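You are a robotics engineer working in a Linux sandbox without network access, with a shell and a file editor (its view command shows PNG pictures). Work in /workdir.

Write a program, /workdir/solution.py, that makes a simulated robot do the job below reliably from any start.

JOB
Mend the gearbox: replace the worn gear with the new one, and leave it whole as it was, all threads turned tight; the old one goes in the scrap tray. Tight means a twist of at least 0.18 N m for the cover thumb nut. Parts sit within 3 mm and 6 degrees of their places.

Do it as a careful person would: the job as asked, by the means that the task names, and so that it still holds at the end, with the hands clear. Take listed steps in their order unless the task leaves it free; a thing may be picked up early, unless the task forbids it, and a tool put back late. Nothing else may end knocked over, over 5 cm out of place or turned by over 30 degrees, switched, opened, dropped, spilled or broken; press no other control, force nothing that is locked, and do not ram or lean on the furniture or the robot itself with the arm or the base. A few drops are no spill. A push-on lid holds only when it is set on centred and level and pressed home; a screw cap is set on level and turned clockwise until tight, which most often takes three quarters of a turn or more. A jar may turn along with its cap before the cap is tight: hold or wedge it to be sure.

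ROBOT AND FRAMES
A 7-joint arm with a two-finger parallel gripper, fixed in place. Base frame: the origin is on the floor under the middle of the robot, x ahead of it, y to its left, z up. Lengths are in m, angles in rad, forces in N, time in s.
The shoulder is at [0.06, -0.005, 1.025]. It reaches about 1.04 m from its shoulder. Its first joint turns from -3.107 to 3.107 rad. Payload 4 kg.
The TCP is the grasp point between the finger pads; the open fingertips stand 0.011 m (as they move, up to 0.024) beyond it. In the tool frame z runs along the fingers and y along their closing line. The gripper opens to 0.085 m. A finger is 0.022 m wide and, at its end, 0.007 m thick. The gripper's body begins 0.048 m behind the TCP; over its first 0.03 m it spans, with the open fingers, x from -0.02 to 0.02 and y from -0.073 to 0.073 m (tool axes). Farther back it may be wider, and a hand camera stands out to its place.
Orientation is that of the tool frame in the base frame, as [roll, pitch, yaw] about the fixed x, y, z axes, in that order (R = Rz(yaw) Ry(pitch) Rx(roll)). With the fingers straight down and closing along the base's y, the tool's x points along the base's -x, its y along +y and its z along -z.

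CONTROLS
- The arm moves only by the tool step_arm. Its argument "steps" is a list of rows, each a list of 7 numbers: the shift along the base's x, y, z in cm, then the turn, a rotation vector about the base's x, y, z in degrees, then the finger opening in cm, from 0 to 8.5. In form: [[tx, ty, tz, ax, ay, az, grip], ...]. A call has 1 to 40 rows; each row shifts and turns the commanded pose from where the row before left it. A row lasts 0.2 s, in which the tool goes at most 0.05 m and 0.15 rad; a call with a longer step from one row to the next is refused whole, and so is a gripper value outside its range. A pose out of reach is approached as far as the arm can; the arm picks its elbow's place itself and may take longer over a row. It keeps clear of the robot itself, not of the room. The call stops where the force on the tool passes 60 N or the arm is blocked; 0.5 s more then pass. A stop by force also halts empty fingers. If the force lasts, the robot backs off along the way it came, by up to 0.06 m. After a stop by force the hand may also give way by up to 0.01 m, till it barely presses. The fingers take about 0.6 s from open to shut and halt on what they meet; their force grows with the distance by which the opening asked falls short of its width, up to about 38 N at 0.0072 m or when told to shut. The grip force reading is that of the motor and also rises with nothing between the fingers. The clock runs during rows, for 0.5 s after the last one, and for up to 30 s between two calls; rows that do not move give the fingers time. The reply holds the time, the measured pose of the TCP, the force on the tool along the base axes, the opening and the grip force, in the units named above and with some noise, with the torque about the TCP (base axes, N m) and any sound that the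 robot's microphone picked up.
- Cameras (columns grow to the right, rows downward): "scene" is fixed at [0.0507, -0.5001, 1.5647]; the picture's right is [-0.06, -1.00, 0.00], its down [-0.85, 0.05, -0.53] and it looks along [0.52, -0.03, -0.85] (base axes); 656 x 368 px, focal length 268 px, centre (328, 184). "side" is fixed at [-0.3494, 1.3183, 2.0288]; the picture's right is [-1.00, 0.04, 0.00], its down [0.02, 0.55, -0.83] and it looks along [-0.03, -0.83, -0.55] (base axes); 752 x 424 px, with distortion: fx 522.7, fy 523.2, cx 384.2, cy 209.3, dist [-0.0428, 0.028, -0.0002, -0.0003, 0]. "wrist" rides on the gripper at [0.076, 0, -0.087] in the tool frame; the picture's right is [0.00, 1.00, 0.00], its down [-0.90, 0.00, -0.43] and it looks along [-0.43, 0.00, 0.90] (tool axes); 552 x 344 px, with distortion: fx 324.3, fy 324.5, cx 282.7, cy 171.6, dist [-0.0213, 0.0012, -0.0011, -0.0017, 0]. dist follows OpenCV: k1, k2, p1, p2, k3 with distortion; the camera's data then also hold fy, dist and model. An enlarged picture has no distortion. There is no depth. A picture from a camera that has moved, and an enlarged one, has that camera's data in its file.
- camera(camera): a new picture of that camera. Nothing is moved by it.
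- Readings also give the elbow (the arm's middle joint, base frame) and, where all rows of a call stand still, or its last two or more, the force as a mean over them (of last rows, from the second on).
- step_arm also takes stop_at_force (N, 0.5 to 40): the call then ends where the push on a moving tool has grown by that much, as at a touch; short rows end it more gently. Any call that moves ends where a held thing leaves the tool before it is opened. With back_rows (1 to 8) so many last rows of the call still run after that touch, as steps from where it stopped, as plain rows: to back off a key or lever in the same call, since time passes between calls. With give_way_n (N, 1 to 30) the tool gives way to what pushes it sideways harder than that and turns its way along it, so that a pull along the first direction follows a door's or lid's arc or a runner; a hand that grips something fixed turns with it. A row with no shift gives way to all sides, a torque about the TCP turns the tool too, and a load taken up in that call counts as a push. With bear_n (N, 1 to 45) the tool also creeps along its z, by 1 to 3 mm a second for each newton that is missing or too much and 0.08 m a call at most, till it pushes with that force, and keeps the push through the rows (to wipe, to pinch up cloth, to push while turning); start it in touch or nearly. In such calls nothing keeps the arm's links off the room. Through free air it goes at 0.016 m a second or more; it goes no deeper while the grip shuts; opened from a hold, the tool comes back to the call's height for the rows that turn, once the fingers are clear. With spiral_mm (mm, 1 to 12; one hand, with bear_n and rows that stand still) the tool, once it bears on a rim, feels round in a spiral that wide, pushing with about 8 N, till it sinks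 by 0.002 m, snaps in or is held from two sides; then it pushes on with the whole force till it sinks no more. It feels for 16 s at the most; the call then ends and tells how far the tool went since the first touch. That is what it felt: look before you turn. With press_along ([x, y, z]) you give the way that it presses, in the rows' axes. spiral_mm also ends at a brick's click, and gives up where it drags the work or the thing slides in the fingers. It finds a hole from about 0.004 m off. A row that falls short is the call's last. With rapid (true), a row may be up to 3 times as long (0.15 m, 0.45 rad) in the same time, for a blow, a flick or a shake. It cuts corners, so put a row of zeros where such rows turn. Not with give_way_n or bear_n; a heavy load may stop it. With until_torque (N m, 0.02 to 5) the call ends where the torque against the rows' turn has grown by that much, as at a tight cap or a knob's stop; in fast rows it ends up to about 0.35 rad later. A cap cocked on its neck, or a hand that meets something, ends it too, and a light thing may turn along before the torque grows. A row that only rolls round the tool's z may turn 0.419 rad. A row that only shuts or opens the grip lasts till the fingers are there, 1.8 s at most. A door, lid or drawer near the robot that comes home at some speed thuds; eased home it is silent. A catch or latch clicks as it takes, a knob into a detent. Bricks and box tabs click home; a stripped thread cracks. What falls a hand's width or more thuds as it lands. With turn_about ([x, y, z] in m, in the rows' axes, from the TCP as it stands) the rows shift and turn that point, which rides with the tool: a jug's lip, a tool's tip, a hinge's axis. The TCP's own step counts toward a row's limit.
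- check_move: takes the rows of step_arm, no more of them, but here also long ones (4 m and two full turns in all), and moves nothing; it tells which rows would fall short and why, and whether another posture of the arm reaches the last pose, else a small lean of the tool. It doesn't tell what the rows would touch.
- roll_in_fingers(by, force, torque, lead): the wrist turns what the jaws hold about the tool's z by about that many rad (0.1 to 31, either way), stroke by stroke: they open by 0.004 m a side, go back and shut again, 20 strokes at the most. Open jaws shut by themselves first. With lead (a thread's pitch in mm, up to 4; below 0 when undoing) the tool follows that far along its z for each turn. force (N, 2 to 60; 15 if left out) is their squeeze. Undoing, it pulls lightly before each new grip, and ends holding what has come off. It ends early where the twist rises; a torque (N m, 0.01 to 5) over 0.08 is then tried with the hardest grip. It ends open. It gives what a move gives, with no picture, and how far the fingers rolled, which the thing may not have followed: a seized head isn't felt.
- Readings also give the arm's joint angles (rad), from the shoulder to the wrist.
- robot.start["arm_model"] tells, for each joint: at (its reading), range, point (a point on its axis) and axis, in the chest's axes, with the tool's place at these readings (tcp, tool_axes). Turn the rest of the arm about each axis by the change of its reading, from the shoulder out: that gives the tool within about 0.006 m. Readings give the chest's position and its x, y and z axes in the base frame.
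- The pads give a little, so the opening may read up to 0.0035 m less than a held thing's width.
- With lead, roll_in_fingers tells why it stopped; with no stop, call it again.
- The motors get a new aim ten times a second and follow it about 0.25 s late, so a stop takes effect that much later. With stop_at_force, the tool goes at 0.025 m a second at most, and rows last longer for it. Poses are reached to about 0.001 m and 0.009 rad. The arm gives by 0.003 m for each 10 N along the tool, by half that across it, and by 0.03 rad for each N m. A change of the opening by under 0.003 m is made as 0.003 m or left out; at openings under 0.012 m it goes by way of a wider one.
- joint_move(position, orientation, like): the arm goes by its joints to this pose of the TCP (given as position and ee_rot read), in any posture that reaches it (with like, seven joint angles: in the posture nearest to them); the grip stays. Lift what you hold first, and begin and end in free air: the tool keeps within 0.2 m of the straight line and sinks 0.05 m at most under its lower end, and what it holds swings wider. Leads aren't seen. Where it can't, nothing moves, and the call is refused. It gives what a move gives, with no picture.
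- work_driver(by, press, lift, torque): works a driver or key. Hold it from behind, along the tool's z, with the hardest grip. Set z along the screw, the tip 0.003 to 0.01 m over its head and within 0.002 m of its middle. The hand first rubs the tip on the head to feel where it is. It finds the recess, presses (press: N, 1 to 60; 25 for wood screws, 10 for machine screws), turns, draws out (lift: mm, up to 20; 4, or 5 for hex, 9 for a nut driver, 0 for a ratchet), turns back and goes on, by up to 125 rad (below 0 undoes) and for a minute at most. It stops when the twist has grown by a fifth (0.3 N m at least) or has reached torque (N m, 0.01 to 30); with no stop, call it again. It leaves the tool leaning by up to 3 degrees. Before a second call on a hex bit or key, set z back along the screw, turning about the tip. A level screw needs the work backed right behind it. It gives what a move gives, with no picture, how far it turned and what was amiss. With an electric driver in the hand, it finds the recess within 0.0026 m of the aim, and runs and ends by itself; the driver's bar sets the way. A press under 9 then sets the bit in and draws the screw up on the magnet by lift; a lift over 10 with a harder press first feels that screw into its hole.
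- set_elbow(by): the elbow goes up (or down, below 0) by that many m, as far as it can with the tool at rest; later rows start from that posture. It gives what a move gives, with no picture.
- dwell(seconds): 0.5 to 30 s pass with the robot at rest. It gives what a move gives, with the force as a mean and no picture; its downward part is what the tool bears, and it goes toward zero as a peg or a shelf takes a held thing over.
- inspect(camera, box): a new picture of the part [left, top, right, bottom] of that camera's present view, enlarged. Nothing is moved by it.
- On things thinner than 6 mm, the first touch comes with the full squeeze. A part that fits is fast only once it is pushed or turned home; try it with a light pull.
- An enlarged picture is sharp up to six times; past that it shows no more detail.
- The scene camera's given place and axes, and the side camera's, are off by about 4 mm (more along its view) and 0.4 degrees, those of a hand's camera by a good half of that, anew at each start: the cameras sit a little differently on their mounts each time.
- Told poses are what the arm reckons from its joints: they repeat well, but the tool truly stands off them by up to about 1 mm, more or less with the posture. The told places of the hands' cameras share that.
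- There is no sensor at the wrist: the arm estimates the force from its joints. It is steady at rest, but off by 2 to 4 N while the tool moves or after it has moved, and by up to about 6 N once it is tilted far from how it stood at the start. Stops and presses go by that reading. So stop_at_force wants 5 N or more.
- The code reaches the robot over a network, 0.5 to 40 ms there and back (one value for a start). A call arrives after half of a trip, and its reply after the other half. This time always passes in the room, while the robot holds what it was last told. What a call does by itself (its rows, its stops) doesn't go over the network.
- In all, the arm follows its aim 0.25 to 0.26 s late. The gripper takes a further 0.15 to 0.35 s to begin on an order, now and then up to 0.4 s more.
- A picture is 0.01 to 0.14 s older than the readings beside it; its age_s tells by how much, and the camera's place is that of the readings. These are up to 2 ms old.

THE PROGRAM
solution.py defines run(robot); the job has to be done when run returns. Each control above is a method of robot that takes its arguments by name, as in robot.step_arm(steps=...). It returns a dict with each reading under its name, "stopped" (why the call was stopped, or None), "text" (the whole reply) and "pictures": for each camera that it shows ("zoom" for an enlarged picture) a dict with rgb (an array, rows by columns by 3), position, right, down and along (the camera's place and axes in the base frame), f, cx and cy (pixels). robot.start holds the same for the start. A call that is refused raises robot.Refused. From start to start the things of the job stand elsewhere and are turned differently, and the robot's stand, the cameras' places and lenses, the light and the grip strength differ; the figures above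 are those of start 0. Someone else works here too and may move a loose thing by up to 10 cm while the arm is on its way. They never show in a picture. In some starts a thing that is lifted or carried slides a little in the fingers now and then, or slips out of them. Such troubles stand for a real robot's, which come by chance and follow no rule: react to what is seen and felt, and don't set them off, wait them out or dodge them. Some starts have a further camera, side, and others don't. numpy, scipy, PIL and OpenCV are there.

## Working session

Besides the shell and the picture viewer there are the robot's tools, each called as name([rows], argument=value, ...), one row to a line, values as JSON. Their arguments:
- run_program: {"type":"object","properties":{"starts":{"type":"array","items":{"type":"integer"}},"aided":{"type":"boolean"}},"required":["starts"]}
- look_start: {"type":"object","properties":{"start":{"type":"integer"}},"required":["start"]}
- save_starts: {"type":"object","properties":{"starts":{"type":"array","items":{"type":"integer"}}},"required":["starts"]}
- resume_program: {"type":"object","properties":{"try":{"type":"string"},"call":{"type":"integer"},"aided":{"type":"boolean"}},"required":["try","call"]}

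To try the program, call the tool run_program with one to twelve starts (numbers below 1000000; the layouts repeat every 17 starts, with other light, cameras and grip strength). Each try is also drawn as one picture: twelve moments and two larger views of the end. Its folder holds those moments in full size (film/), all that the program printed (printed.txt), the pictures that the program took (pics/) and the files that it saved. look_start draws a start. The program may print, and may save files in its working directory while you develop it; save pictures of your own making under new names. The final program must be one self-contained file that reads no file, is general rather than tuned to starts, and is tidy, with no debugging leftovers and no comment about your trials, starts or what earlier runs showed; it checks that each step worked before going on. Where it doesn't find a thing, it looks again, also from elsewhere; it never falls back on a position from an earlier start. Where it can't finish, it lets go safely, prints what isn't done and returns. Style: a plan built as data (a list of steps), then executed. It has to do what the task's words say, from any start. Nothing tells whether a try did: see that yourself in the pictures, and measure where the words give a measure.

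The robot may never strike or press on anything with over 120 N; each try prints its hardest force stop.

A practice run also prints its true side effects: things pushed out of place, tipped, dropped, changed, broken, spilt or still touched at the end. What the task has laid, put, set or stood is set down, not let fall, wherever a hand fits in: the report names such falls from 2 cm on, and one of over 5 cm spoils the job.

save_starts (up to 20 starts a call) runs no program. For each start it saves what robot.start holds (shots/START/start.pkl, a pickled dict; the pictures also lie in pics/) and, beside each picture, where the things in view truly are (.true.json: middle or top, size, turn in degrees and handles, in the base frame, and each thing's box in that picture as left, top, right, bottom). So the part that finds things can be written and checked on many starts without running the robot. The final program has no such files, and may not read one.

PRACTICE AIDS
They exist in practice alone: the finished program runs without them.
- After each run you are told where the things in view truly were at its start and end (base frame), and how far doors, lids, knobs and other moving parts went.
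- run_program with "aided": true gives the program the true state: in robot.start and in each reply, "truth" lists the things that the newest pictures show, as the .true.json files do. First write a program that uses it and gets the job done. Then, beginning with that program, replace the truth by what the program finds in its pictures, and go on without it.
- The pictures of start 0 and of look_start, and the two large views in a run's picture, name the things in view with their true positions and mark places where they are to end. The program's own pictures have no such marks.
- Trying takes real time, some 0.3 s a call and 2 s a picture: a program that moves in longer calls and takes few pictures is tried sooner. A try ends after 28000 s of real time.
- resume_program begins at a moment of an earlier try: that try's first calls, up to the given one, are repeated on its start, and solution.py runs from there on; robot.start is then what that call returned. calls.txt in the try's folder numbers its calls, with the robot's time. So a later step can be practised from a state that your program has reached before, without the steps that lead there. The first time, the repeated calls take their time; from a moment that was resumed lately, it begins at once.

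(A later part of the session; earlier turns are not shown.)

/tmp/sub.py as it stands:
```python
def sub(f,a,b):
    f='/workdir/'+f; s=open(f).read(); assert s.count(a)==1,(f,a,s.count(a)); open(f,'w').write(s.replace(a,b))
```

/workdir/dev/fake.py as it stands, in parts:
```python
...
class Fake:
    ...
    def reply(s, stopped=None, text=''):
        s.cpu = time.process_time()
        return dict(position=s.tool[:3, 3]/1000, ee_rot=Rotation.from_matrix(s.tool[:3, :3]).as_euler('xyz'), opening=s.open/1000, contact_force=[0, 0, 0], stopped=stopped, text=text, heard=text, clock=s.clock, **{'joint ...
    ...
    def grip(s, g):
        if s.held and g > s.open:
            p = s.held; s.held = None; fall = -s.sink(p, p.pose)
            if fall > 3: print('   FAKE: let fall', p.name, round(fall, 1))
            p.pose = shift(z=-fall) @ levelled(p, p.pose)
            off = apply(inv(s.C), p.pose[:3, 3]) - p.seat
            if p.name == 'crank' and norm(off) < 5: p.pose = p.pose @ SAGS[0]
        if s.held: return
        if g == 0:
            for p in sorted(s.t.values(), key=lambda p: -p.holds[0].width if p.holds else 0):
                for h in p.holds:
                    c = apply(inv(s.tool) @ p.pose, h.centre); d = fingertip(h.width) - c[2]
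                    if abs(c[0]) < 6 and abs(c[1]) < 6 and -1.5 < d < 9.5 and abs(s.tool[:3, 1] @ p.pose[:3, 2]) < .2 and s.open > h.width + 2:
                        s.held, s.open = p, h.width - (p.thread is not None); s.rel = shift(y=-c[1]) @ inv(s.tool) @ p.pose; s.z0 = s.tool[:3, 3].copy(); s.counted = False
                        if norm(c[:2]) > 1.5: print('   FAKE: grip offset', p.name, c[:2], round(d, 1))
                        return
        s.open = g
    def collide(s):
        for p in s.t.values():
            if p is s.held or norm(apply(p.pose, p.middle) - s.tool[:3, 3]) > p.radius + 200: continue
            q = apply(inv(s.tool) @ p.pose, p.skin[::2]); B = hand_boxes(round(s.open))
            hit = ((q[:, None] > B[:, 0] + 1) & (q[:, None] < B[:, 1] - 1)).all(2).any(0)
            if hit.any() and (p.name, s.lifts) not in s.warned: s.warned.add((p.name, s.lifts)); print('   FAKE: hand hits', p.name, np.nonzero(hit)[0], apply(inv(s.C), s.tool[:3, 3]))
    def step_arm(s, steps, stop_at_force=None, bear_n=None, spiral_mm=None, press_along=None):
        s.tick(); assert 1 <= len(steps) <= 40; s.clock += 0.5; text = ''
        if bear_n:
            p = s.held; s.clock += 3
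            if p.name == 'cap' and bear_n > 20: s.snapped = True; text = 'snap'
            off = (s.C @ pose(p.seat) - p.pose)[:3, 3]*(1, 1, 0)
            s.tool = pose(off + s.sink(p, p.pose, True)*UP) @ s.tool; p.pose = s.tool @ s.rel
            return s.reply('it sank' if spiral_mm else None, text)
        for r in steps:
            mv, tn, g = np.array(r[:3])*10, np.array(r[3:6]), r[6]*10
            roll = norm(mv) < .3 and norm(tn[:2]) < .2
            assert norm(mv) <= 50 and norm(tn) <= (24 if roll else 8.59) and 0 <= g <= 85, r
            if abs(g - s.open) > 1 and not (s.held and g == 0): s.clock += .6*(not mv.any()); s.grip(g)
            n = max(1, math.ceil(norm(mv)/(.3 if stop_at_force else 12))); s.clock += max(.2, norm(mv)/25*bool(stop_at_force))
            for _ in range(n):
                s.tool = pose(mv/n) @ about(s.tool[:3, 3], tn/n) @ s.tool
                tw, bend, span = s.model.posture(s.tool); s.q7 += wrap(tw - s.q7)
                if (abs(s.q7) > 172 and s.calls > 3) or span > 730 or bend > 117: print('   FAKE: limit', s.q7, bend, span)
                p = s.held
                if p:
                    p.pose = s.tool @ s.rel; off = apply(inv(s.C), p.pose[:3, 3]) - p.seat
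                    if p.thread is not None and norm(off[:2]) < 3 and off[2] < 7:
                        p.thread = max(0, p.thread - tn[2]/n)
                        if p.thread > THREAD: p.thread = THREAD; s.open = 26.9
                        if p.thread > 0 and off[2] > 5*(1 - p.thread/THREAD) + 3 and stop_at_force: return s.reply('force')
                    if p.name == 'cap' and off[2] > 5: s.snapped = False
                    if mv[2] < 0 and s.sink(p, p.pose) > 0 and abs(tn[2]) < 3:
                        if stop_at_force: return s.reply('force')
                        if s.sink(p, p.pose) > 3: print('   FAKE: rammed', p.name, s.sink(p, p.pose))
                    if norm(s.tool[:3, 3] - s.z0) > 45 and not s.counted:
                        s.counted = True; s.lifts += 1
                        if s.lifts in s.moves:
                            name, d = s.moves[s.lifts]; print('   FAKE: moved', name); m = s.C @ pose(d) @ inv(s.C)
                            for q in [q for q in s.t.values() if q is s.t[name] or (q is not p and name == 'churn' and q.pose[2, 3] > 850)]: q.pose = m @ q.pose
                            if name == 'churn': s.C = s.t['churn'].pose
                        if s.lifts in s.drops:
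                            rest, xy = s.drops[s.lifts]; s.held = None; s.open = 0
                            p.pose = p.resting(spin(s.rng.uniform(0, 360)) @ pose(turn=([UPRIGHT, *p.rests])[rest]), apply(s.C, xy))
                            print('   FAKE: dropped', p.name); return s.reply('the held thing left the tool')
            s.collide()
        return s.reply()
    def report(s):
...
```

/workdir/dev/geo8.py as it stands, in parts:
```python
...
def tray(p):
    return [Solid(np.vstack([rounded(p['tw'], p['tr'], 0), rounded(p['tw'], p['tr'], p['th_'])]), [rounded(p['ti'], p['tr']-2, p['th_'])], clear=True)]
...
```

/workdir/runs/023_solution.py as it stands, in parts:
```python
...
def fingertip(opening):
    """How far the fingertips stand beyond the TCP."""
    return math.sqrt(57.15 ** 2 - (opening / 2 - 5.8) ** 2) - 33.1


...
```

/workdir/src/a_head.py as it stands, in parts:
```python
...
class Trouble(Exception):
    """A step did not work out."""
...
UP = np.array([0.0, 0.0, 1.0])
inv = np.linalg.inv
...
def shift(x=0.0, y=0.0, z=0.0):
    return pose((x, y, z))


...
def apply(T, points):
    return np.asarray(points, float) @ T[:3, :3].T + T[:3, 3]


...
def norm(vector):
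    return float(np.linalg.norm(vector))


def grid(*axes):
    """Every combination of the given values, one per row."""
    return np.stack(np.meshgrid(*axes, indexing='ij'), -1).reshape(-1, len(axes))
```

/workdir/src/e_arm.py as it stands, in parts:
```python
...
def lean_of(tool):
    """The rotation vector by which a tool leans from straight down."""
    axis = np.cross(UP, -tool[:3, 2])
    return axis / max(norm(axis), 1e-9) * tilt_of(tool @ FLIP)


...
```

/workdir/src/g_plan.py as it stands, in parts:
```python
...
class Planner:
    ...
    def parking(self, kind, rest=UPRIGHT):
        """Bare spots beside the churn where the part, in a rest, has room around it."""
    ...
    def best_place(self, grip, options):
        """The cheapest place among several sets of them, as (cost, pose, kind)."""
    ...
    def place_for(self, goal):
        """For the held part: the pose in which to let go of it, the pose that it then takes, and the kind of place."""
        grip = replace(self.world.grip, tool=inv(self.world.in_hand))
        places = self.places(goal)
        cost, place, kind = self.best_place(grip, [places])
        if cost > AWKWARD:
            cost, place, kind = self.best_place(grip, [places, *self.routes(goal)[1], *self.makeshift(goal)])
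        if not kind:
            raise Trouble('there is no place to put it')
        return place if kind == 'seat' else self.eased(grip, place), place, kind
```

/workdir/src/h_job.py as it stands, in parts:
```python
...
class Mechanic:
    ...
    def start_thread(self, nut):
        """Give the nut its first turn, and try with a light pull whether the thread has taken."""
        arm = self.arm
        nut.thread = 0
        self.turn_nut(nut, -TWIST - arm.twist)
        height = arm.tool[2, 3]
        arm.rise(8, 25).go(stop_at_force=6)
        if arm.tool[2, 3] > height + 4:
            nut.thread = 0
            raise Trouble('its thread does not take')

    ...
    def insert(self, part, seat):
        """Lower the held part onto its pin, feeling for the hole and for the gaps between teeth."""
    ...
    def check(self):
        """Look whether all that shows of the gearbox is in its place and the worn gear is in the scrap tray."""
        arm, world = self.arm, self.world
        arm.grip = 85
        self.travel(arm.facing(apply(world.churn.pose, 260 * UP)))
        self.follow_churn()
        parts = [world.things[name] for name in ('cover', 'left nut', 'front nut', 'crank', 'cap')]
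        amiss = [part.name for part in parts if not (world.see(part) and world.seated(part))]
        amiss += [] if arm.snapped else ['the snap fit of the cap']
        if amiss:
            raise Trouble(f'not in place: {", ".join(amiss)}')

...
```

```bash
cd /workdir; export OMP_NUM_THREADS=1 OPENBLAS_NUM_THREADS=1; python - <<'E'
import sys; sys.path.insert(0,'/tmp')
from sub import sub
sub('src/h_job.py',"is in its place and the worn gear is in the scrap tray.","is in its place.")
sub('src/g_plan.py','''        if not kind:
            raise Trouble('there is no place to put it')
''','''        if not kind:                        # it has slid so far in that the fingertips touch down first
            cost, place, kind = self.best_place(replace(grip, tool=grip.tool @ shift(z=-5)), [self.parking('table')])
        if not kind:
            raise Trouble('there is no place to put it')
''')
sub('dev/fake.py',"""            p = s.held; s.clock += 3
""","""            p = s.held; s.clock += 3
            if p is None:
                print('   FAKE: press at', apply(inv(s.t['cap'].pose) @ s.tool, fingertip(0)*UP), lean_of(s.tool)); s.snapped = True; s.t['cap'].pose = shift(z=-1.8) @ s.t['cap'].pose
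                return s.reply(None, 'snap')
""")
sub('dev/fake.py',"""                p = s.held
                if p:
""","""                p = s.held
                if not p and s.open == 0 and stop_at_force and mv[2] < 0:
                    q = apply(inv(s.t['cap'].pose) @ s.tool, grid((-11, 0, 11), (-7, 0, 7), [fingertip(0)]))
                    if norm(q[:, :2].mean(0)) < 20 and q[:, 2].min() < 16.6: return s.reply('force')
                if p:
""")
sub('dev/fake.py',"if p.name == 'cap' and off[2] > 5: s.snapped = False","if p.name == 'cap' and off[2] > 5 and s.snapped: s.snapped = False; text = 'pop'")
sub('dev/fake.py',"""            s.collide()
        return s.reply()""","""            s.collide()
        return s.reply(None, text)""")
E
ls shots | head -30 | tr '\n' ' '; (timeout 560 python -u dev/fake.py 0 > /tmp/f0.txt 2>&1 &); timeout 560 python -u dev/fake.py 5 > /tmp/f5.txt 2>&1; sleep 15; grep -v "^Done\|release" /tmp/f0.txt /tmp/f5.txt | cut -c1-140; tail -n 14 /tmp/f5.txt | head -3
```

```text
0 1 10 11 12 13 14 15 16 2 3 4 5 6 7 8 9 /tmp/f0.txt:left thumb nut: its thread does not take
/tmp/f0.txt:   FAKE: let fall left thumb nut 3.2
/tmp/f0.txt:front thumb nut: its thread does not take
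/tmp/f0.txt:   FAKE: let fall front thumb nut 3.1
/tmp/f0.txt:   FAKE: press at [-0.07 -0.7  16.53] [ 0.02 -0.04  0.  ]
/tmp/f0.txt:clock 690 compute 50 calls 342 pics 109
/tmp/f0.txt:   new gear [ 0.09 -0.03  0.  ] [-0. -0. -0.] None
/tmp/f0.txt:   worn gear [ 0.11 -0.2   4.28] [ -0.   0. -23.] None
/tmp/f0.txt:   green gear [ 0.06 -0.11 -0.  ] [ 0.   -0.   -0.08] None
/tmp/f0.txt:   pinion [-0.01 -0.23 -0.  ] [0.  0.  0.1] None
/tmp/f0.txt:   cover [ 0.    0.01 -0.  ] [-0.    0.   -0.01] None
/tmp/f0.txt:   left nut [-0.03  0.16  0.  ] [ 0.  -0.  25.5] 1760
/tmp/f0.txt:   front nut [ 0.14 -0.1   0.  ] [  0.     0.   -28.79] 1760
/tmp/f0.txt:   collar [-0.12 -0.28 -0.  ] [-0.   0.  -0.1] None
/tmp/f0.txt:   crank [-0.13 -0.35  0.08] [-0.   -3.   -0.12] None
/tmp/f0.txt:   cap [ 0.11 -0.28 -0.  ] [-0.    0.   -0.02] None
/tmp/f0.txt:peak MB 198
/tmp/f5.txt:left thumb nut: its thread does not take
/tmp/f5.txt:   FAKE: let fall left thumb nut 3.2
/tmp/f5.txt:front thumb nut: its thread does not take
/tmp/f5.txt:   FAKE: let fall front thumb nut 3.1
/tmp/f5.txt:   FAKE: press at [ 0.36 10.13 17.8 ] [-4.86 -4.39  0.  ]
/tmp/f5.txt:clock 736 compute 56 calls 361 pics 109
/tmp/f5.txt:   new gear [ 0.08 -0.04 -0.  ] [-0. -0. -0.] None
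/tmp/f5.txt:   worn gear [ 0.12 -0.14  4.06] [ -0.   -0.  -26.1] None
/tmp/f5.txt:   green gear [ 0.11 -0.04 -0.  ] [ 0.    0.   -0.03] None
/tmp/f5.txt:   pinion [-0.12 -0.26 -0.  ] [-0.    0.    0.01] None
/tmp/f5.txt:   cover [ 0.08 -0.01 -0.  ] [-0.    0.   -0.06] None
/tmp/f5.txt:   left nut [ 0.04 -0.05  0.  ] [ -0.     0.   179.83] 1760
/tmp/f5.txt:   front nut [ 0.25 -0.01  0.  ] [  0.    -0.   126.25] 1760
/tmp/f5.txt:   collar [-0.21 -0.25 -0.  ] [ 0.  -0.  -0.1] None
/tmp/f5.txt:   crank [-0.27 -0.92 -0.24] [ 0.01 -3.    0.2 ] None
/tmp/f5.txt:   cap [-0.09 -0.12 -0.  ] [-0.    0.    0.01] None
/tmp/f5.txt:peak MB 197
Done: true up the crank
Done: check the gearbox
clock 736 compute 56 calls 361 pics 109
```

```bash
cd /workdir; python - <<'E'
import sys; sys.path.insert(0,'/tmp')
from sub import sub
sub('src/h_job.py',"> height + 4:","> height + 5:")
sub('dev/fake.py',"+ 3 and stop_at_force","+ 1 and stop_at_force")
E
dev/build.sh dev/hooks.py; cp solution.py runs/024_solution.py; rm -rf /tmp/src_024; cp -r src /tmp/src_024
```

```text
2005 solution.py
```

run_program(starts=[112,113,114,115,116,117,118,119,120,124,127,128], aided=true)

```text
start 112: the program ran to its end; ended at 760 s after 330 calls; force stops 0; side effects: none; picture: runs/024_start112/film.png
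truly, at the start (base frame, m): ice cream churn middle [0.46, -0.335, 0.827], turned -135.0 degrees; new gear middle [0.631, -0.048, 0.764], turned -134.0 degrees; green double gear middle [0.424, -0.37, 0.877], turned -135.0 degrees; brass drive pinion middle [0.463, -0.38, 0.897], turned -135.0 degrees; clear gear cover middle [0.455, -0.334, 0.907], turned -135.0 degrees; orange spacer collar middle [0.464, -0.38, 0.907], turned -135.0 degrees; red churn crank middle [0.488, -0.356, 0.934], turned -135.0 degrees; cover thumb nut middle [0.495, -0.283, 0.909], turned -135.0 degrees; cover thumb nut middle [0.397, -0.321, 0.909], turned -135.0 degrees; black crank cap middle [0.464, -0.38, 0.933], turned -135.0 degrees; worn gear middle [0.46, -0.335, 0.874], turned -135.0 degrees; icream scrap top [0.166, -0.509, 0.752], turned -149.0 degrees
truly, at the end (base frame, m): ice cream churn middle [0.459, -0.335, 0.827], turned -134.0 degrees; new gear middle [0.459, -0.335, 0.874], turned -134.0 degrees; green double gear middle [0.424, -0.371, 0.877], turned -133.0 degrees; brass drive pinion middle [0.463, -0.38, 0.897], turned -135.0 degrees; clear gear cover middle [0.453, -0.334, 0.907], turned -134.0 degrees; orange spacer collar middle [0.463, -0.38, 0.907], turned -123.0 degrees; red churn crank middle [0.487, -0.356, 0.934], turned -135.0 degrees; cover thumb nut middle [0.493, -0.282, 0.909], turned 50.0 degrees; cover thumb nut middle [0.396, -0.322, 0.909], turned -159.0 degrees; black crank cap middle [0.463, -0.379, 0.933], turned -134.0 degrees; worn gear middle [0.165, -0.509, 0.764], turned 180.0 degrees; icream scrap top [0.166, -0.509, 0.752], turned -149.0 degrees; churn leaflet middle [0.658, -0.533, 0.881], turned -135.0 degrees
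Done: look the work over
Done: pull off the cap
Done: lift off the crank
Done: lift off the collar
Done: unscrew the front thumb nut
Done: unscrew the left thumb nut
Done: lift off the cover
Done: take out the pinion
Done: take out the green gear
Done: lay the worn gear in the scrap tray
Done: fit the new gear
Done: fit the green gear
Done: fit the pinion
Done: fit the cover
Done: screw the left thumb nut tight
Done: screw the front thumb nut tight
Done: fit the collar
Done: fit the crank
Done: press on the cap
Done: true up the crank
Done: check the gearbox

start 113: the program ran to its end; ended at 793 s after 343 calls; force stops 0; side effects: none; picture: runs/024_start113/film.png
truly, at the start (base frame, m): ice cream churn middle [0.46, -0.477, 0.827], turned -135.0 degrees; new gear middle [0.603, -0.215, 0.764], turned -122.0 degrees; green double gear middle [0.424, -0.512, 0.877], turned -135.0 degrees; brass drive pinion middle [0.463, -0.522, 0.897], turned -135.0 degrees; clear gear cover middle [0.455, -0.476, 0.907], turned -135.0 degrees; orange spacer collar middle [0.464, -0.521, 0.907], turned -135.0 degrees; red churn crank middle [0.488, -0.497, 0.934], turned -135.0 degrees; cover thumb nut middle [0.495, -0.424, 0.909], turned -135.0 degrees; cover thumb nut middle [0.397, -0.462, 0.909], turned -135.0 degrees; black crank cap middle [0.464, -0.521, 0.933], turned -135.0 degrees; worn gear middle [0.46, -0.477, 0.874], turned -135.0 degrees; icream scrap top [0.183, -0.645, 0.752], turned -146.0 degrees
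truly, at the end (base frame, m): ice cream churn middle [0.46, -0.477, 0.827], turned -136.0 degrees; new gear middle [0.46, -0.477, 0.874], turned -136.0 degrees; green double gear middle [0.424, -0.512, 0.877], turned -133.0 degrees; brass drive pinion middle [0.463, -0.522, 0.897], turned -138.0 degrees; clear gear cover middle [0.455, -0.476, 0.907], turned -136.0 degrees; orange spacer collar middle [0.463, -0.522, 0.907], turned -137.0 degrees; red churn crank middle [0.488, -0.5, 0.934], turned -138.0 degrees; cover thumb nut middle [0.496, -0.425, 0.909], turned -165.0 degrees; cover thumb nut middle [0.398, -0.462, 0.909], turned -135.0 degrees; black crank cap middle [0.463, -0.522, 0.932], turned -128.0 degrees; worn gear middle [0.184, -0.646, 0.764], turned -165.0 degrees; icream scrap top [0.183, -0.645, 0.752], turned -146.0 degrees; churn leaflet middle [0.657, -0.674, 0.881], turned -135.0 degrees; blue spares tray middle [0.611, -0.22, 0.756], turned -122.0 degrees
Done: look the work over
Done: pull off the cap
Done: lift off the crank
Done: lift off the collar
front thumb nut: stopped in row 5: the held thing left the tool; the commanded pose is now the measured one
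front thumb nut: it does not come free
Done: unscrew the front thumb nut
Done: unscrew the left thumb nut
Done: lift off the cover
Done: take out the pinion
Done: take out the green gear
Done: lay the worn gear in the scrap tray
Done: fit the new gear
Done: fit the green gear
Done: fit the pinion
Done: fit the cover
Done: screw the left thumb nut tight
Done: screw the front thumb nut tight
Done: fit the collar
Done: fit the crank
Done: press on the cap
Done: true up the crank
Done: check the gearbox

start 114: the program ran to its end; ended at 745 s after 326 calls; force stops 0; side effects: none; picture: runs/024_start114/film.png
truly, at the start (base frame, m): ice cream churn middle [0.424, -0.37, 0.827], turned -135.0 degrees; new gear middle [0.583, -0.117, 0.764], turned -137.0 degrees; green double gear middle [0.389, -0.406, 0.877], turned -135.0 degrees; brass drive pinion middle [0.428, -0.416, 0.897], turned -135.0 degrees; clear gear cover middle [0.419, -0.37, 0.907], turned -135.0 degrees; orange spacer collar middle [0.429, -0.415, 0.907], turned -135.0 degrees; red churn crank middle [0.453, -0.391, 0.934], turned -135.0 degrees; cover thumb nut middle [0.46, -0.318, 0.909], turned -135.0 degrees; cover thumb nut middle [0.362, -0.356, 0.909], turned -135.0 degrees; black crank cap middle [0.429, -0.415, 0.933], turned -135.0 degrees; worn gear middle [0.424, -0.37, 0.874], turned -135.0 degrees; icream scrap top [0.167, -0.528, 0.752], turned -148.0 degrees
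truly, at the end (base frame, m): ice cream churn middle [0.424, -0.37, 0.827], turned -135.0 degrees; new gear middle [0.424, -0.37, 0.874], turned -135.0 degrees; green double gear middle [0.389, -0.405, 0.877], turned -133.0 degrees; brass drive pinion middle [0.428, -0.415, 0.897], turned -136.0 degrees; clear gear cover middle [0.419, -0.37, 0.907], turned -134.0 degrees; orange spacer collar middle [0.428, -0.415, 0.907], turned -133.0 degrees; red churn crank middle [0.453, -0.391, 0.934], turned -136.0 degrees; cover thumb nut middle [0.459, -0.317, 0.909], turned -153.0 degrees; cover thumb nut middle [0.362, -0.356, 0.909], turned 144.0 degrees; black crank cap middle [0.428, -0.414, 0.933], turned -135.0 degrees; worn gear middle [0.167, -0.528, 0.764], turned -164.0 degrees; icream scrap top [0.167, -0.528, 0.752], turned -148.0 degrees; churn leaflet middle [0.622, -0.568, 0.881], turned -135.0 degrees; blue spares tray middle [0.59, -0.125, 0.756], turned -137.0 degrees; scrap tray middle [0.167, -0.528, 0.756], turned -148.0 degrees
Done: look the work over
Done: pull off the cap
Done: lift off the crank
Done: lift off the collar
Done: unscrew the front thumb nut
Done: unscrew the left thumb nut
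Done: lift off the cover
Done: take out the pinion
Done: take out the green gear
Done: lay the worn gear in the scrap tray
Done: fit the new gear
Done: fit the green gear
Done: fit the pinion
Done: fit the cover
Done: screw the left thumb nut tight
Done: screw the front thumb nut tight
Done: fit the collar
Done: fit the crank
Done: press on the cap
Done: true up the crank
Done: check the gearbox

start 115: the program ran to its end; ended at 1037 s after 399 calls; force stops 0; side effects: none; picture: runs/024_start115/film.png
truly, at the start (base frame, m): ice cream churn middle [0.389, -0.477, 0.827], turned -135.0 degrees; new gear middle [0.55, -0.2, 0.764], turned -115.0 degrees; green double gear middle [0.354, -0.512, 0.877], turned -135.0 degrees; brass drive pinion middle [0.393, -0.522, 0.897], turned -135.0 degrees; clear gear cover middle [0.384, -0.476, 0.907], turned -135.0 degrees; orange spacer collar middle [0.393, -0.521, 0.907], turned -135.0 degrees; red churn crank middle [0.417, -0.497, 0.934], turned -135.0 degrees; cover thumb nut middle [0.424, -0.424, 0.909], turned -135.0 degrees; cover thumb nut middle [0.327, -0.462, 0.909], turned -135.0 degrees; black crank cap middle [0.393, -0.521, 0.933], turned -135.0 degrees; worn gear middle [0.389, -0.477, 0.874], turned -135.0 degrees; icream scrap top [0.143, -0.623, 0.752], turned -128.0 degrees
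truly, at the end (base frame, m): ice cream churn middle [0.39, -0.477, 0.827], turned -135.0 degrees; new gear middle [0.39, -0.478, 0.874], turned -136.0 degrees; green double gear middle [0.354, -0.513, 0.877], turned -133.0 degrees; brass drive pinion middle [0.393, -0.523, 0.897], turned -136.0 degrees; clear gear cover middle [0.385, -0.478, 0.907], turned -135.0 degrees; orange spacer collar middle [0.393, -0.523, 0.907], turned -135.0 degrees; red churn crank middle [0.417, -0.499, 0.934], turned -136.0 degrees; cover thumb nut middle [0.425, -0.425, 0.909], turned -159.0 degrees; cover thumb nut middle [0.327, -0.463, 0.909], turned 85.0 degrees; black crank cap middle [0.393, -0.523, 0.932], turned -153.0 degrees; worn gear middle [0.139, -0.63, 0.764], turned -166.0 degrees; icream scrap top [0.142, -0.624, 0.752], turned -129.0 degrees; churn leaflet middle [0.587, -0.674, 0.881], turned -135.0 degrees; scrap tray middle [0.142, -0.624, 0.756], turned -129.0 degrees
Done: look the work over
Done: pull off the cap
Done: lift off the crank
Done: lift off the collar
Done: unscrew the front thumb nut
Done: unscrew the left thumb nut
cover: stopped in row 5: the held thing left the tool; the commanded pose is now the measured one
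Done: lift off the cover
Done: take out the pinion
Done: take out the green gear
Done: lay the worn gear in the scrap tray
Done: fit the new gear
Done: fit the green gear
Done: fit the pinion
Done: fit the cover
Done: screw the left thumb nut tight
Done: screw the front thumb nut tight
Done: fit the collar
crank: stopped in row 5: the held thing left the tool; the commanded pose is now the measured one
crank: it is not where it was put
Done: fit the crank
Done: press on the cap
Done: true up the crank
Done: check the gearbox

start 116: the program ran to its end; ended at 778 s after 328 calls; force stops 0; side effects: none; picture: runs/024_start116/film.png
truly, at the start (base frame, m): ice cream churn middle [0.389, -0.547, 0.827], turned -135.0 degrees; new gear middle [0.555, -0.261, 0.764], turned -144.0 degrees; green double gear middle [0.354, -0.583, 0.877], turned -135.0 degrees; brass drive pinion middle [0.393, -0.592, 0.897], turned -135.0 degrees; clear gear cover middle [0.384, -0.547, 0.907], turned -135.0 degrees; orange spacer collar middle [0.393, -0.592, 0.907], turned -135.0 degrees; red churn crank middle [0.417, -0.568, 0.934], turned -135.0 degrees; cover thumb nut middle [0.424, -0.495, 0.909], turned -135.0 degrees; cover thumb nut middle [0.327, -0.533, 0.909], turned -135.0 degrees; black crank cap middle [0.394, -0.592, 0.933], turned -135.0 degrees; worn gear middle [0.389, -0.547, 0.874], turned -135.0 degrees; icream scrap top [0.119, -0.707, 0.752], turned -109.0 degrees
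truly, at the end (base frame, m): ice cream churn middle [0.389, -0.548, 0.827], turned -135.0 degrees; new gear middle [0.389, -0.548, 0.874], turned -135.0 degrees; green double gear middle [0.353, -0.583, 0.877], turned -134.0 degrees; brass drive pinion middle [0.393, -0.593, 0.897], turned -135.0 degrees; clear gear cover middle [0.384, -0.547, 0.907], turned -135.0 degrees; orange spacer collar middle [0.393, -0.593, 0.907], turned -137.0 degrees; red churn crank middle [0.417, -0.568, 0.934], turned -135.0 degrees; cover thumb nut middle [0.424, -0.495, 0.909], turned 144.0 degrees; cover thumb nut middle [0.327, -0.533, 0.909], turned -141.0 degrees; black crank cap middle [0.393, -0.592, 0.933], turned -135.0 degrees; worn gear middle [0.119, -0.711, 0.764], turned -165.0 degrees; icream scrap top [0.119, -0.707, 0.752], turned -109.0 degrees; churn leaflet middle [0.587, -0.745, 0.881], turned -135.0 degrees
Done: look the work over
Done: pull off the cap
Done: lift off the crank
Done: lift off the collar
Done: unscrew the front thumb nut
Done: unscrew the left thumb nut
Done: lift off the cover
Done: take out the pinion
Done: take out the green gear
Done: lay the worn gear in the scrap tray
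Done: fit the new gear
Done: fit the green gear
Done: fit the pinion
Done: fit the cover
Done: screw the left thumb nut tight
Done: screw the front thumb nut tight
Done: fit the collar
Done: fit the crank
Done: press on the cap
Done: true up the crank
Done: check the gearbox

start 117: the program ran to its end; ended at 790 s after 347 calls; force stops 0; side effects: none; picture: runs/024_start117/film.png
truly, at the start (base frame, m): ice cream churn middle [0.424, -0.441, 0.827], turned -135.0 degrees; new gear middle [0.591, -0.177, 0.764], turned -133.0 degrees; green double gear middle [0.389, -0.477, 0.877], turned -135.0 degrees; brass drive pinion middle [0.428, -0.486, 0.897], turned -135.0 degrees; clear gear cover middle [0.419, -0.44, 0.907], turned -135.0 degrees; orange spacer collar middle [0.429, -0.486, 0.907], turned -135.0 degrees; red churn crank middle [0.453, -0.462, 0.934], turned -135.0 degrees; cover thumb nut middle [0.46, -0.389, 0.909], turned -135.0 degrees; cover thumb nut middle [0.362, -0.427, 0.909], turned -135.0 degrees; black crank cap middle [0.429, -0.486, 0.933], turned -135.0 degrees; worn gear middle [0.424, -0.441, 0.874], turned -135.0 degrees; icream scrap top [0.191, -0.575, 0.752], turned -137.0 degrees; scrap tray middle [0.191, -0.575, 0.756], turned -137.0 degrees
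truly, at the end (base frame, m): ice cream churn middle [0.425, -0.441, 0.827], turned -135.0 degrees; new gear middle [0.425, -0.441, 0.874], turned 71.0 degrees; green double gear middle [0.389, -0.477, 0.877], turned -133.0 degrees; brass drive pinion middle [0.428, -0.487, 0.897], turned -136.0 degrees; clear gear cover middle [0.42, -0.441, 0.907], turned -136.0 degrees; orange spacer collar middle [0.428, -0.487, 0.907], turned -143.0 degrees; red churn crank middle [0.453, -0.463, 0.934], turned -137.0 degrees; cover thumb nut middle [0.46, -0.389, 0.909], turned -169.0 degrees; cover thumb nut middle [0.362, -0.427, 0.909], turned -172.0 degrees; black crank cap middle [0.428, -0.486, 0.932], turned -135.0 degrees; worn gear middle [0.191, -0.578, 0.764], turned -149.0 degrees; icream scrap top [0.191, -0.575, 0.752], turned -137.0 degrees; churn leaflet middle [0.622, -0.639, 0.881], turned -135.0 degrees; scrap tray middle [0.191, -0.575, 0.756], turned -137.0 degrees
Done: look the work over
Done: pull off the cap
Done: lift off the crank
Done: lift off the collar
Done: unscrew the front thumb nut
Done: unscrew the left thumb nut
Done: lift off the cover
Done: take out the pinion
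Done: take out the green gear
Done: lay the worn gear in the scrap tray
new gear: stopped in row 6: the held thing left the tool; the commanded pose is now the measured one
Done: fit the new gear
Done: fit the green gear
Done: fit the pinion
cover: stopped in row 4: the held thing left the tool; the commanded pose is now the measured one
Done: fit the cover
Done: screw the left thumb nut tight
Done: screw the front thumb nut tight
Done: fit the collar
Done: fit the crank
Done: press on the cap
Done: true up the crank
Done: check the gearbox

start 118: the program ran to its end; ended at 788 s after 339 calls; force stops 0; side effects: none; picture: runs/024_start118/film.png
truly, at the start (base frame, m): ice cream churn middle [0.495, -0.441, 0.827], turned -135.0 degrees; new gear middle [0.63, -0.204, 0.764], turned -129.0 degrees; green double gear middle [0.46, -0.477, 0.877], turned -135.0 degrees; brass drive pinion middle [0.499, -0.486, 0.897], turned -135.0 degrees; clear gear cover middle [0.49, -0.44, 0.907], turned -135.0 degrees; orange spacer collar middle [0.499, -0.486, 0.907], turned -135.0 degrees; red churn crank middle [0.523, -0.462, 0.934], turned -135.0 degrees; cover thumb nut middle [0.53, -0.389, 0.909], turned -135.0 degrees; cover thumb nut middle [0.433, -0.427, 0.909], turned -135.0 degrees; black crank cap middle [0.5, -0.486, 0.933], turned -135.0 degrees; worn gear middle [0.495, -0.441, 0.874], turned -135.0 degrees; icream scrap top [0.209, -0.603, 0.752], turned -139.0 degrees
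truly, at the end (base frame, m): ice cream churn middle [0.495, -0.441, 0.827], turned -135.0 degrees; new gear middle [0.495, -0.441, 0.874], turned -136.0 degrees; green double gear middle [0.46, -0.476, 0.877], turned -134.0 degrees; brass drive pinion middle [0.499, -0.486, 0.897], turned -136.0 degrees; clear gear cover middle [0.49, -0.439, 0.907], turned -135.0 degrees; orange spacer collar middle [0.499, -0.486, 0.907], turned -133.0 degrees; red churn crank middle [0.524, -0.462, 0.934], turned -136.0 degrees; cover thumb nut middle [0.531, -0.389, 0.909], turned 154.0 degrees; cover thumb nut middle [0.433, -0.427, 0.909], turned 130.0 degrees; black crank cap middle [0.5, -0.485, 0.933], turned -129.0 degrees; worn gear middle [0.208, -0.606, 0.764], turned -164.0 degrees; icream scrap top [0.209, -0.603, 0.752], turned -139.0 degrees; churn leaflet middle [0.693, -0.639, 0.881], turned -135.0 degrees; blue spares tray middle [0.638, -0.21, 0.756], turned -129.0 degrees
Done: look the work over
Done: pull off the cap
Done: lift off the crank
Done: lift off the collar
Done: unscrew the front thumb nut
Done: unscrew the left thumb nut
Done: lift off the cover
Done: take out the pinion
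Done: take out the green gear
Done: lay the worn gear in the scrap tray
Done: fit the new gear
Done: fit the green gear
Done: fit the pinion
Done: fit the cover
Done: screw the left thumb nut tight
Done: screw the front thumb nut tight
Done: fit the collar
Done: fit the crank
Done: press on the cap
Done: true up the crank
Done: check the gearbox

start 119: the program ran to its end; ended at 761 s after 327 calls; force stops 0; side effects: none; picture: runs/024_start119/film.png
truly, at the start (base frame, m): ice cream churn middle [0.46, -0.477, 0.827], turned -135.0 degrees; new gear middle [0.595, -0.229, 0.764], turned -134.0 degrees; green double gear middle [0.424, -0.512, 0.877], turned -135.0 degrees; brass drive pinion middle [0.464, -0.522, 0.897], turned -135.0 degrees; clear gear cover middle [0.455, -0.476, 0.907], turned -135.0 degrees; orange spacer collar middle [0.464, -0.521, 0.907], turned -135.0 degrees; red churn crank middle [0.488, -0.497, 0.934], turned -135.0 degrees; cover thumb nut middle [0.495, -0.424, 0.909], turned -135.0 degrees; cover thumb nut middle [0.397, -0.462, 0.909], turned -135.0 degrees; black crank cap middle [0.464, -0.521, 0.933], turned -135.0 degrees; worn gear middle [0.46, -0.477, 0.874], turned -135.0 degrees; icream scrap top [0.199, -0.637, 0.752], turned -142.0 degrees
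truly, at the end (base frame, m): ice cream churn middle [0.461, -0.477, 0.827], turned -135.0 degrees; new gear middle [0.461, -0.477, 0.874], turned -135.0 degrees; green double gear middle [0.425, -0.512, 0.877], turned -134.0 degrees; brass drive pinion middle [0.464, -0.522, 0.897], turned -135.0 degrees; clear gear cover middle [0.456, -0.477, 0.907], turned -135.0 degrees; orange spacer collar middle [0.464, -0.522, 0.907], turned -135.0 degrees; red churn crank middle [0.488, -0.498, 0.934], turned -135.0 degrees; cover thumb nut middle [0.496, -0.424, 0.909], turned 56.0 degrees; cover thumb nut middle [0.398, -0.462, 0.909], turned 157.0 degrees; black crank cap middle [0.464, -0.522, 0.932], turned -135.0 degrees; worn gear middle [0.2, -0.638, 0.764], turned -165.0 degrees; icream scrap top [0.199, -0.637, 0.752], turned -142.0 degrees; churn leaflet middle [0.658, -0.674, 0.881], turned -135.0 degrees; blue spares tray middle [0.602, -0.236, 0.756], turned -134.0 degrees; scrap tray middle [0.199, -0.637, 0.756], turned -142.0 degrees
Done: look the work over
Done: pull off the cap
Done: lift off the crank
Done: lift off the collar
Done: unscrew the front thumb nut
Done: unscrew the left thumb nut
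Done: lift off the cover
Done: take out the pinion
Done: take out the green gear
Done: lay the worn gear in the scrap tray
Done: fit the new gear
Done: fit the green gear
Done: fit the pinion
Done: fit the cover
Done: screw the left thumb nut tight
Done: screw the front thumb nut tight
Done: fit the collar
Done: fit the crank
Done: press on the cap
Done: true up the crank
Done: check the gearbox

start 120: the program ran to its end; ended at 1048 s after 399 calls; force stops 0; side effects: none; picture: runs/024_start120/film.png
truly, at the start (base frame, m): ice cream churn middle [0.495, -0.441, 0.827], turned -135.0 degrees; new gear middle [0.651, -0.173, 0.764], turned -132.0 degrees; green double gear middle [0.46, -0.477, 0.877], turned -135.0 degrees; clear gear cover middle [0.49, -0.441, 0.907], turned -135.0 degrees; orange spacer collar middle [0.499, -0.486, 0.907], turned -135.0 degrees; red churn crank middle [0.523, -0.462, 0.934], turned -135.0 degrees; cover thumb nut middle [0.53, -0.389, 0.909], turned -135.0 degrees; cover thumb nut middle [0.433, -0.427, 0.909], turned -135.0 degrees; black crank cap middle [0.5, -0.486, 0.933], turned -135.0 degrees; worn gear middle [0.495, -0.441, 0.874], turned -135.0 degrees; icream scrap top [0.269, -0.592, 0.752], turned -136.0 degrees
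truly, at the end (base frame, m): ice cream churn middle [0.494, -0.441, 0.827], turned -135.0 degrees; new gear middle [0.494, -0.441, 0.874], turned -135.0 degrees; green double gear middle [0.459, -0.476, 0.877], turned -135.0 degrees; brass drive pinion middle [0.498, -0.486, 0.897], turned -136.0 degrees; clear gear cover middle [0.489, -0.44, 0.907], turned -135.0 degrees; orange spacer collar middle [0.498, -0.486, 0.907], turned -137.0 degrees; red churn crank middle [0.522, -0.462, 0.934], turned -136.0 degrees; cover thumb nut middle [0.53, -0.389, 0.909], turned 71.0 degrees; cover thumb nut middle [0.432, -0.427, 0.909], turned 11.0 degrees; black crank cap middle [0.498, -0.485, 0.933], turned -136.0 degrees; worn gear middle [0.25, -0.584, 0.764], turned -153.0 degrees; icream scrap top [0.271, -0.592, 0.752], turned -136.0 degrees; churn leaflet middle [0.693, -0.639, 0.881], turned -135.0 degrees; scrap tray middle [0.271, -0.592, 0.756], turned -136.0 degrees; blue spares tray middle [0.658, -0.179, 0.756], turned -132.0 degrees
Done: look the work over
Done: pull off the cap
Done: lift off the crank
Done: lift off the collar
Done: unscrew the front thumb nut
Done: unscrew the left thumb nut
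cover: stopped in row 8: the held thing left the tool; the commanded pose is now the measured one
Done: lift off the cover
Done: take out the pinion
Done: take out the green gear
Done: lay the worn gear in the scrap tray
Done: fit the new gear
Done: fit the green gear
Done: fit the pinion
Done: fit the cover
Done: screw the left thumb nut tight
Done: screw the front thumb nut tight
Done: fit the collar
crank: stopped in row 7: the held thing left the tool; the commanded pose is now the measured one
crank: stopped in row 5: the held thing left the tool; the commanded pose is now the measured one
Done: fit the crank
Done: press on the cap
Done: true up the crank
Done: check the gearbox

start 124: the program ran to its end; ended at 857 s after 362 calls; force stops 0; side effects: none; picture: runs/024_start124/film.png
truly, at the start (base frame, m): ice cream churn middle [0.53, -0.476, 0.827], turned -135.0 degrees; new gear middle [0.661, -0.219, 0.764], turned -133.0 degrees; green double gear middle [0.495, -0.512, 0.877], turned -135.0 degrees; brass drive pinion middle [0.534, -0.522, 0.897], turned -135.0 degrees; clear gear cover middle [0.525, -0.476, 0.907], turned -135.0 degrees; orange spacer collar middle [0.535, -0.521, 0.907], turned -135.0 degrees; red churn crank middle [0.559, -0.497, 0.934], turned -135.0 degrees; cover thumb nut middle [0.566, -0.424, 0.909], turned -135.0 degrees; cover thumb nut middle [0.468, -0.462, 0.909], turned -135.0 degrees; black crank cap middle [0.535, -0.521, 0.933], turned -135.0 degrees; worn gear middle [0.53, -0.476, 0.874], turned -135.0 degrees; icream scrap top [0.272, -0.64, 0.752], turned -139.0 degrees
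truly, at the end (base frame, m): ice cream churn middle [0.53, -0.476, 0.827], turned -136.0 degrees; new gear middle [0.53, -0.476, 0.874], turned 93.0 degrees; green double gear middle [0.494, -0.511, 0.877], turned -133.0 degrees; brass drive pinion middle [0.533, -0.521, 0.897], turned -137.0 degrees; clear gear cover middle [0.525, -0.475, 0.907], turned -136.0 degrees; orange spacer collar middle [0.533, -0.521, 0.907], turned -136.0 degrees; red churn crank middle [0.558, -0.497, 0.934], turned -137.0 degrees; cover thumb nut middle [0.566, -0.424, 0.909], turned -156.0 degrees; cover thumb nut middle [0.468, -0.461, 0.909], turned 20.0 degrees; black crank cap middle [0.534, -0.52, 0.933], turned -135.0 degrees; worn gear middle [0.27, -0.642, 0.764], turned -166.0 degrees; icream scrap top [0.272, -0.64, 0.752], turned -139.0 degrees; churn leaflet middle [0.728, -0.674, 0.881], turned -135.0 degrees; blue spares tray middle [0.669, -0.226, 0.756], turned -133.0 degrees; scrap tray middle [0.272, -0.64, 0.756], turned -139.0 degrees
Done: look the work over
Done: pull off the cap
Done: lift off the crank
Done: lift off the collar
Done: unscrew the front thumb nut
Done: unscrew the left thumb nut
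cover: stopped in row 8: the held thing left the tool; the commanded pose is now the measured one
Done: lift off the cover
Done: take out the pinion
Done: take out the green gear
Done: lay the worn gear in the scrap tray
Done: fit the new gear
Done: fit the green gear
Done: fit the pinion
Done: fit the cover
Done: screw the left thumb nut tight
Done: screw the front thumb nut tight
Done: fit the collar
Done: fit the crank
Done: press on the cap
Done: true up the crank
Done: check the gearbox

start 127: the program ran to its end; ended at 781 s after 346 calls; force stops 0; side effects: none; picture: runs/024_start127/film.png
truly, at the start (base frame, m): ice cream churn middle [0.354, -0.441, 0.827], turned -135.0 degrees; new gear middle [0.505, -0.173, 0.764], turned -152.0 degrees; green double gear middle [0.318, -0.477, 0.877], turned -135.0 degrees; brass drive pinion middle [0.357, -0.486, 0.897], turned -135.0 degrees; clear gear cover middle [0.349, -0.44, 0.907], turned -135.0 degrees; orange spacer collar middle [0.358, -0.486, 0.907], turned -135.0 degrees; red churn crank middle [0.382, -0.462, 0.934], turned -135.0 degrees; cover thumb nut middle [0.389, -0.389, 0.909], turned -135.0 degrees; cover thumb nut middle [0.291, -0.427, 0.909], turned -135.0 degrees; black crank cap middle [0.358, -0.486, 0.933], turned -135.0 degrees; worn gear middle [0.354, -0.441, 0.874], turned -135.0 degrees; icream scrap top [0.102, -0.611, 0.752], turned -138.0 degrees
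truly, at the end (base frame, m): ice cream churn middle [0.354, -0.441, 0.827], turned -135.0 degrees; new gear middle [0.354, -0.441, 0.874], turned -138.0 degrees; green double gear middle [0.318, -0.477, 0.877], turned -133.0 degrees; brass drive pinion middle [0.357, -0.487, 0.897], turned -136.0 degrees; clear gear cover middle [0.349, -0.441, 0.907], turned -136.0 degrees; orange spacer collar middle [0.357, -0.487, 0.907], turned -135.0 degrees; red churn crank middle [0.381, -0.462, 0.934], turned -136.0 degrees; cover thumb nut middle [0.39, -0.389, 0.909], turned 177.0 degrees; cover thumb nut middle [0.292, -0.427, 0.909], turned 127.0 degrees; black crank cap middle [0.357, -0.486, 0.933], turned -136.0 degrees; worn gear middle [0.103, -0.61, 0.764], turned -162.0 degrees; icream scrap top [0.102, -0.611, 0.752], turned -138.0 degrees; churn leaflet middle [0.551, -0.639, 0.881], turned -135.0 degrees; blue spares tray middle [0.509, -0.182, 0.756], turned -152.0 degrees; scrap tray middle [0.102, -0.611, 0.756], turned -138.0 degrees
Done: look the work over
Done: pull off the cap
Done: lift off the crank
Done: lift off the collar
Done: unscrew the front thumb nut
Done: unscrew the left thumb nut
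cover: stopped in row 7: the held thing left the tool; the commanded pose is now the measured one
Done: lift off the cover
Done: take out the pinion
Done: take out the green gear
Done: lay the worn gear in the scrap tray
Done: fit the new gear
Done: fit the green gear
Done: fit the pinion
Done: fit the cover
left thumb nut: stopped in row 4: the held thing left the tool; the commanded pose is now the measured one
Done: screw the left thumb nut tight
Done: screw the front thumb nut tight
Done: fit the collar
Done: fit the crank
Done: press on the cap
Done: true up the crank
Done: check the gearbox

start 128: the program ran to its end; ended at 771 s after 331 calls; force stops 0; side effects: none; picture: runs/024_start128/film.png
truly, at the start (base frame, m): ice cream churn middle [0.53, -0.406, 0.827], turned -135.0 degrees; new gear middle [0.675, -0.136, 0.764], turned -133.0 degrees; green double gear middle [0.495, -0.441, 0.877], turned -135.0 degrees; brass drive pinion middle [0.534, -0.451, 0.897], turned -135.0 degrees; clear gear cover middle [0.525, -0.405, 0.907], turned -135.0 degrees; orange spacer collar middle [0.535, -0.45, 0.907], turned -135.0 degrees; red churn crank middle [0.559, -0.427, 0.934], turned -135.0 degrees; cover thumb nut middle [0.566, -0.353, 0.909], turned -135.0 degrees; cover thumb nut middle [0.468, -0.392, 0.909], turned -135.0 degrees; black crank cap middle [0.535, -0.45, 0.933], turned -135.0 degrees; worn gear middle [0.53, -0.406, 0.874], turned -135.0 degrees; icream scrap top [0.24, -0.57, 0.752], turned -128.0 degrees
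truly, at the end (base frame, m): ice cream churn middle [0.53, -0.406, 0.827], turned -135.0 degrees; new gear middle [0.53, -0.406, 0.874], turned -135.0 degrees; green double gear middle [0.495, -0.441, 0.877], turned -133.0 degrees; brass drive pinion middle [0.534, -0.451, 0.897], turned -136.0 degrees; clear gear cover middle [0.526, -0.405, 0.907], turned -135.0 degrees; orange spacer collar middle [0.534, -0.451, 0.907], turned -147.0 degrees; red churn crank middle [0.559, -0.427, 0.934], turned -136.0 degrees; cover thumb nut middle [0.566, -0.353, 0.909], turned -128.0 degrees; cover thumb nut middle [0.468, -0.391, 0.909], turned 100.0 degrees; black crank cap middle [0.535, -0.45, 0.933], turned -134.0 degrees; worn gear middle [0.238, -0.569, 0.764], turned -165.0 degrees; icream scrap top [0.24, -0.57, 0.752], turned -128.0 degrees; churn leaflet middle [0.728, -0.604, 0.881], turned -135.0 degrees; blue spares tray middle [0.683, -0.143, 0.756], turned -133.0 degrees
Done: look the work over
Done: pull off the cap
Done: lift off the crank
Done: lift off the collar
Done: unscrew the front thumb nut
Done: unscrew the left thumb nut
Done: lift off the cover
Done: take out the pinion
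Done: take out the green gear
Done: lay the worn gear in the scrap tray
Done: fit the new gear
Done: fit the green gear
Done: fit the pinion
Done: fit the cover
Done: screw the left thumb nut tight
Done: screw the front thumb nut tight
Done: fit the collar
Done: fit the crank
Done: press on the cap
Done: true up the crank
Done: check the gearbox
```

```bash
cd /workdir; ls; ls runs | tail -30; wc -l src/* solution.py; cat dev/tr.sh; cat dev/build.sh
```

```text
dev
pics
runs
shots
solution.py
src
start0
view
022_start22
022_start24
022_start26
022_start8
023_solution.py
023_start100
023_start101
023_start102
023_start103
023_start104
023_start105
023_start106
023_start107
023_start108
023_start109
023_start110
023_start111
024_solution.py
024_start112
024_start113
024_start114
024_start115
024_start116
024_start117
024_start118
024_start119
024_start120
024_start124
024_start127
024_start128
    96 src/a_head.py
    80 src/b_solids.py
   172 src/c_things.py
   289 src/d_vision.py
   171 src/e_arm.py
   380 src/f_world.py
   304 src/g_plan.py
   427 src/h_job.py
  2005 solution.py
  3924 total
#!/bin/bash
# tr.sh RUN FROM TO
sed 's/, .press_along.: \[0, 0, -1\]//; s/: the force on the tool changed by.*pos//; s/; the commanded.*//; s/{.stop_at_force.: \([0-9]*\)}/S\1/' /workdir/runs/$1/trace.txt | awk -v a=$2 -v b=$3 '$1>=a && $1<=b' | tr -s ' ' | cut -c1-${W:-190}
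#!/bin/bash
# build.sh [extra files...] : concatenates src and extras into solution.py
cd /workdir; cat src/*.py "$@" > solution.py; python -m py_compile solution.py && wc -l solution.py; rm -rf __pycache__
```

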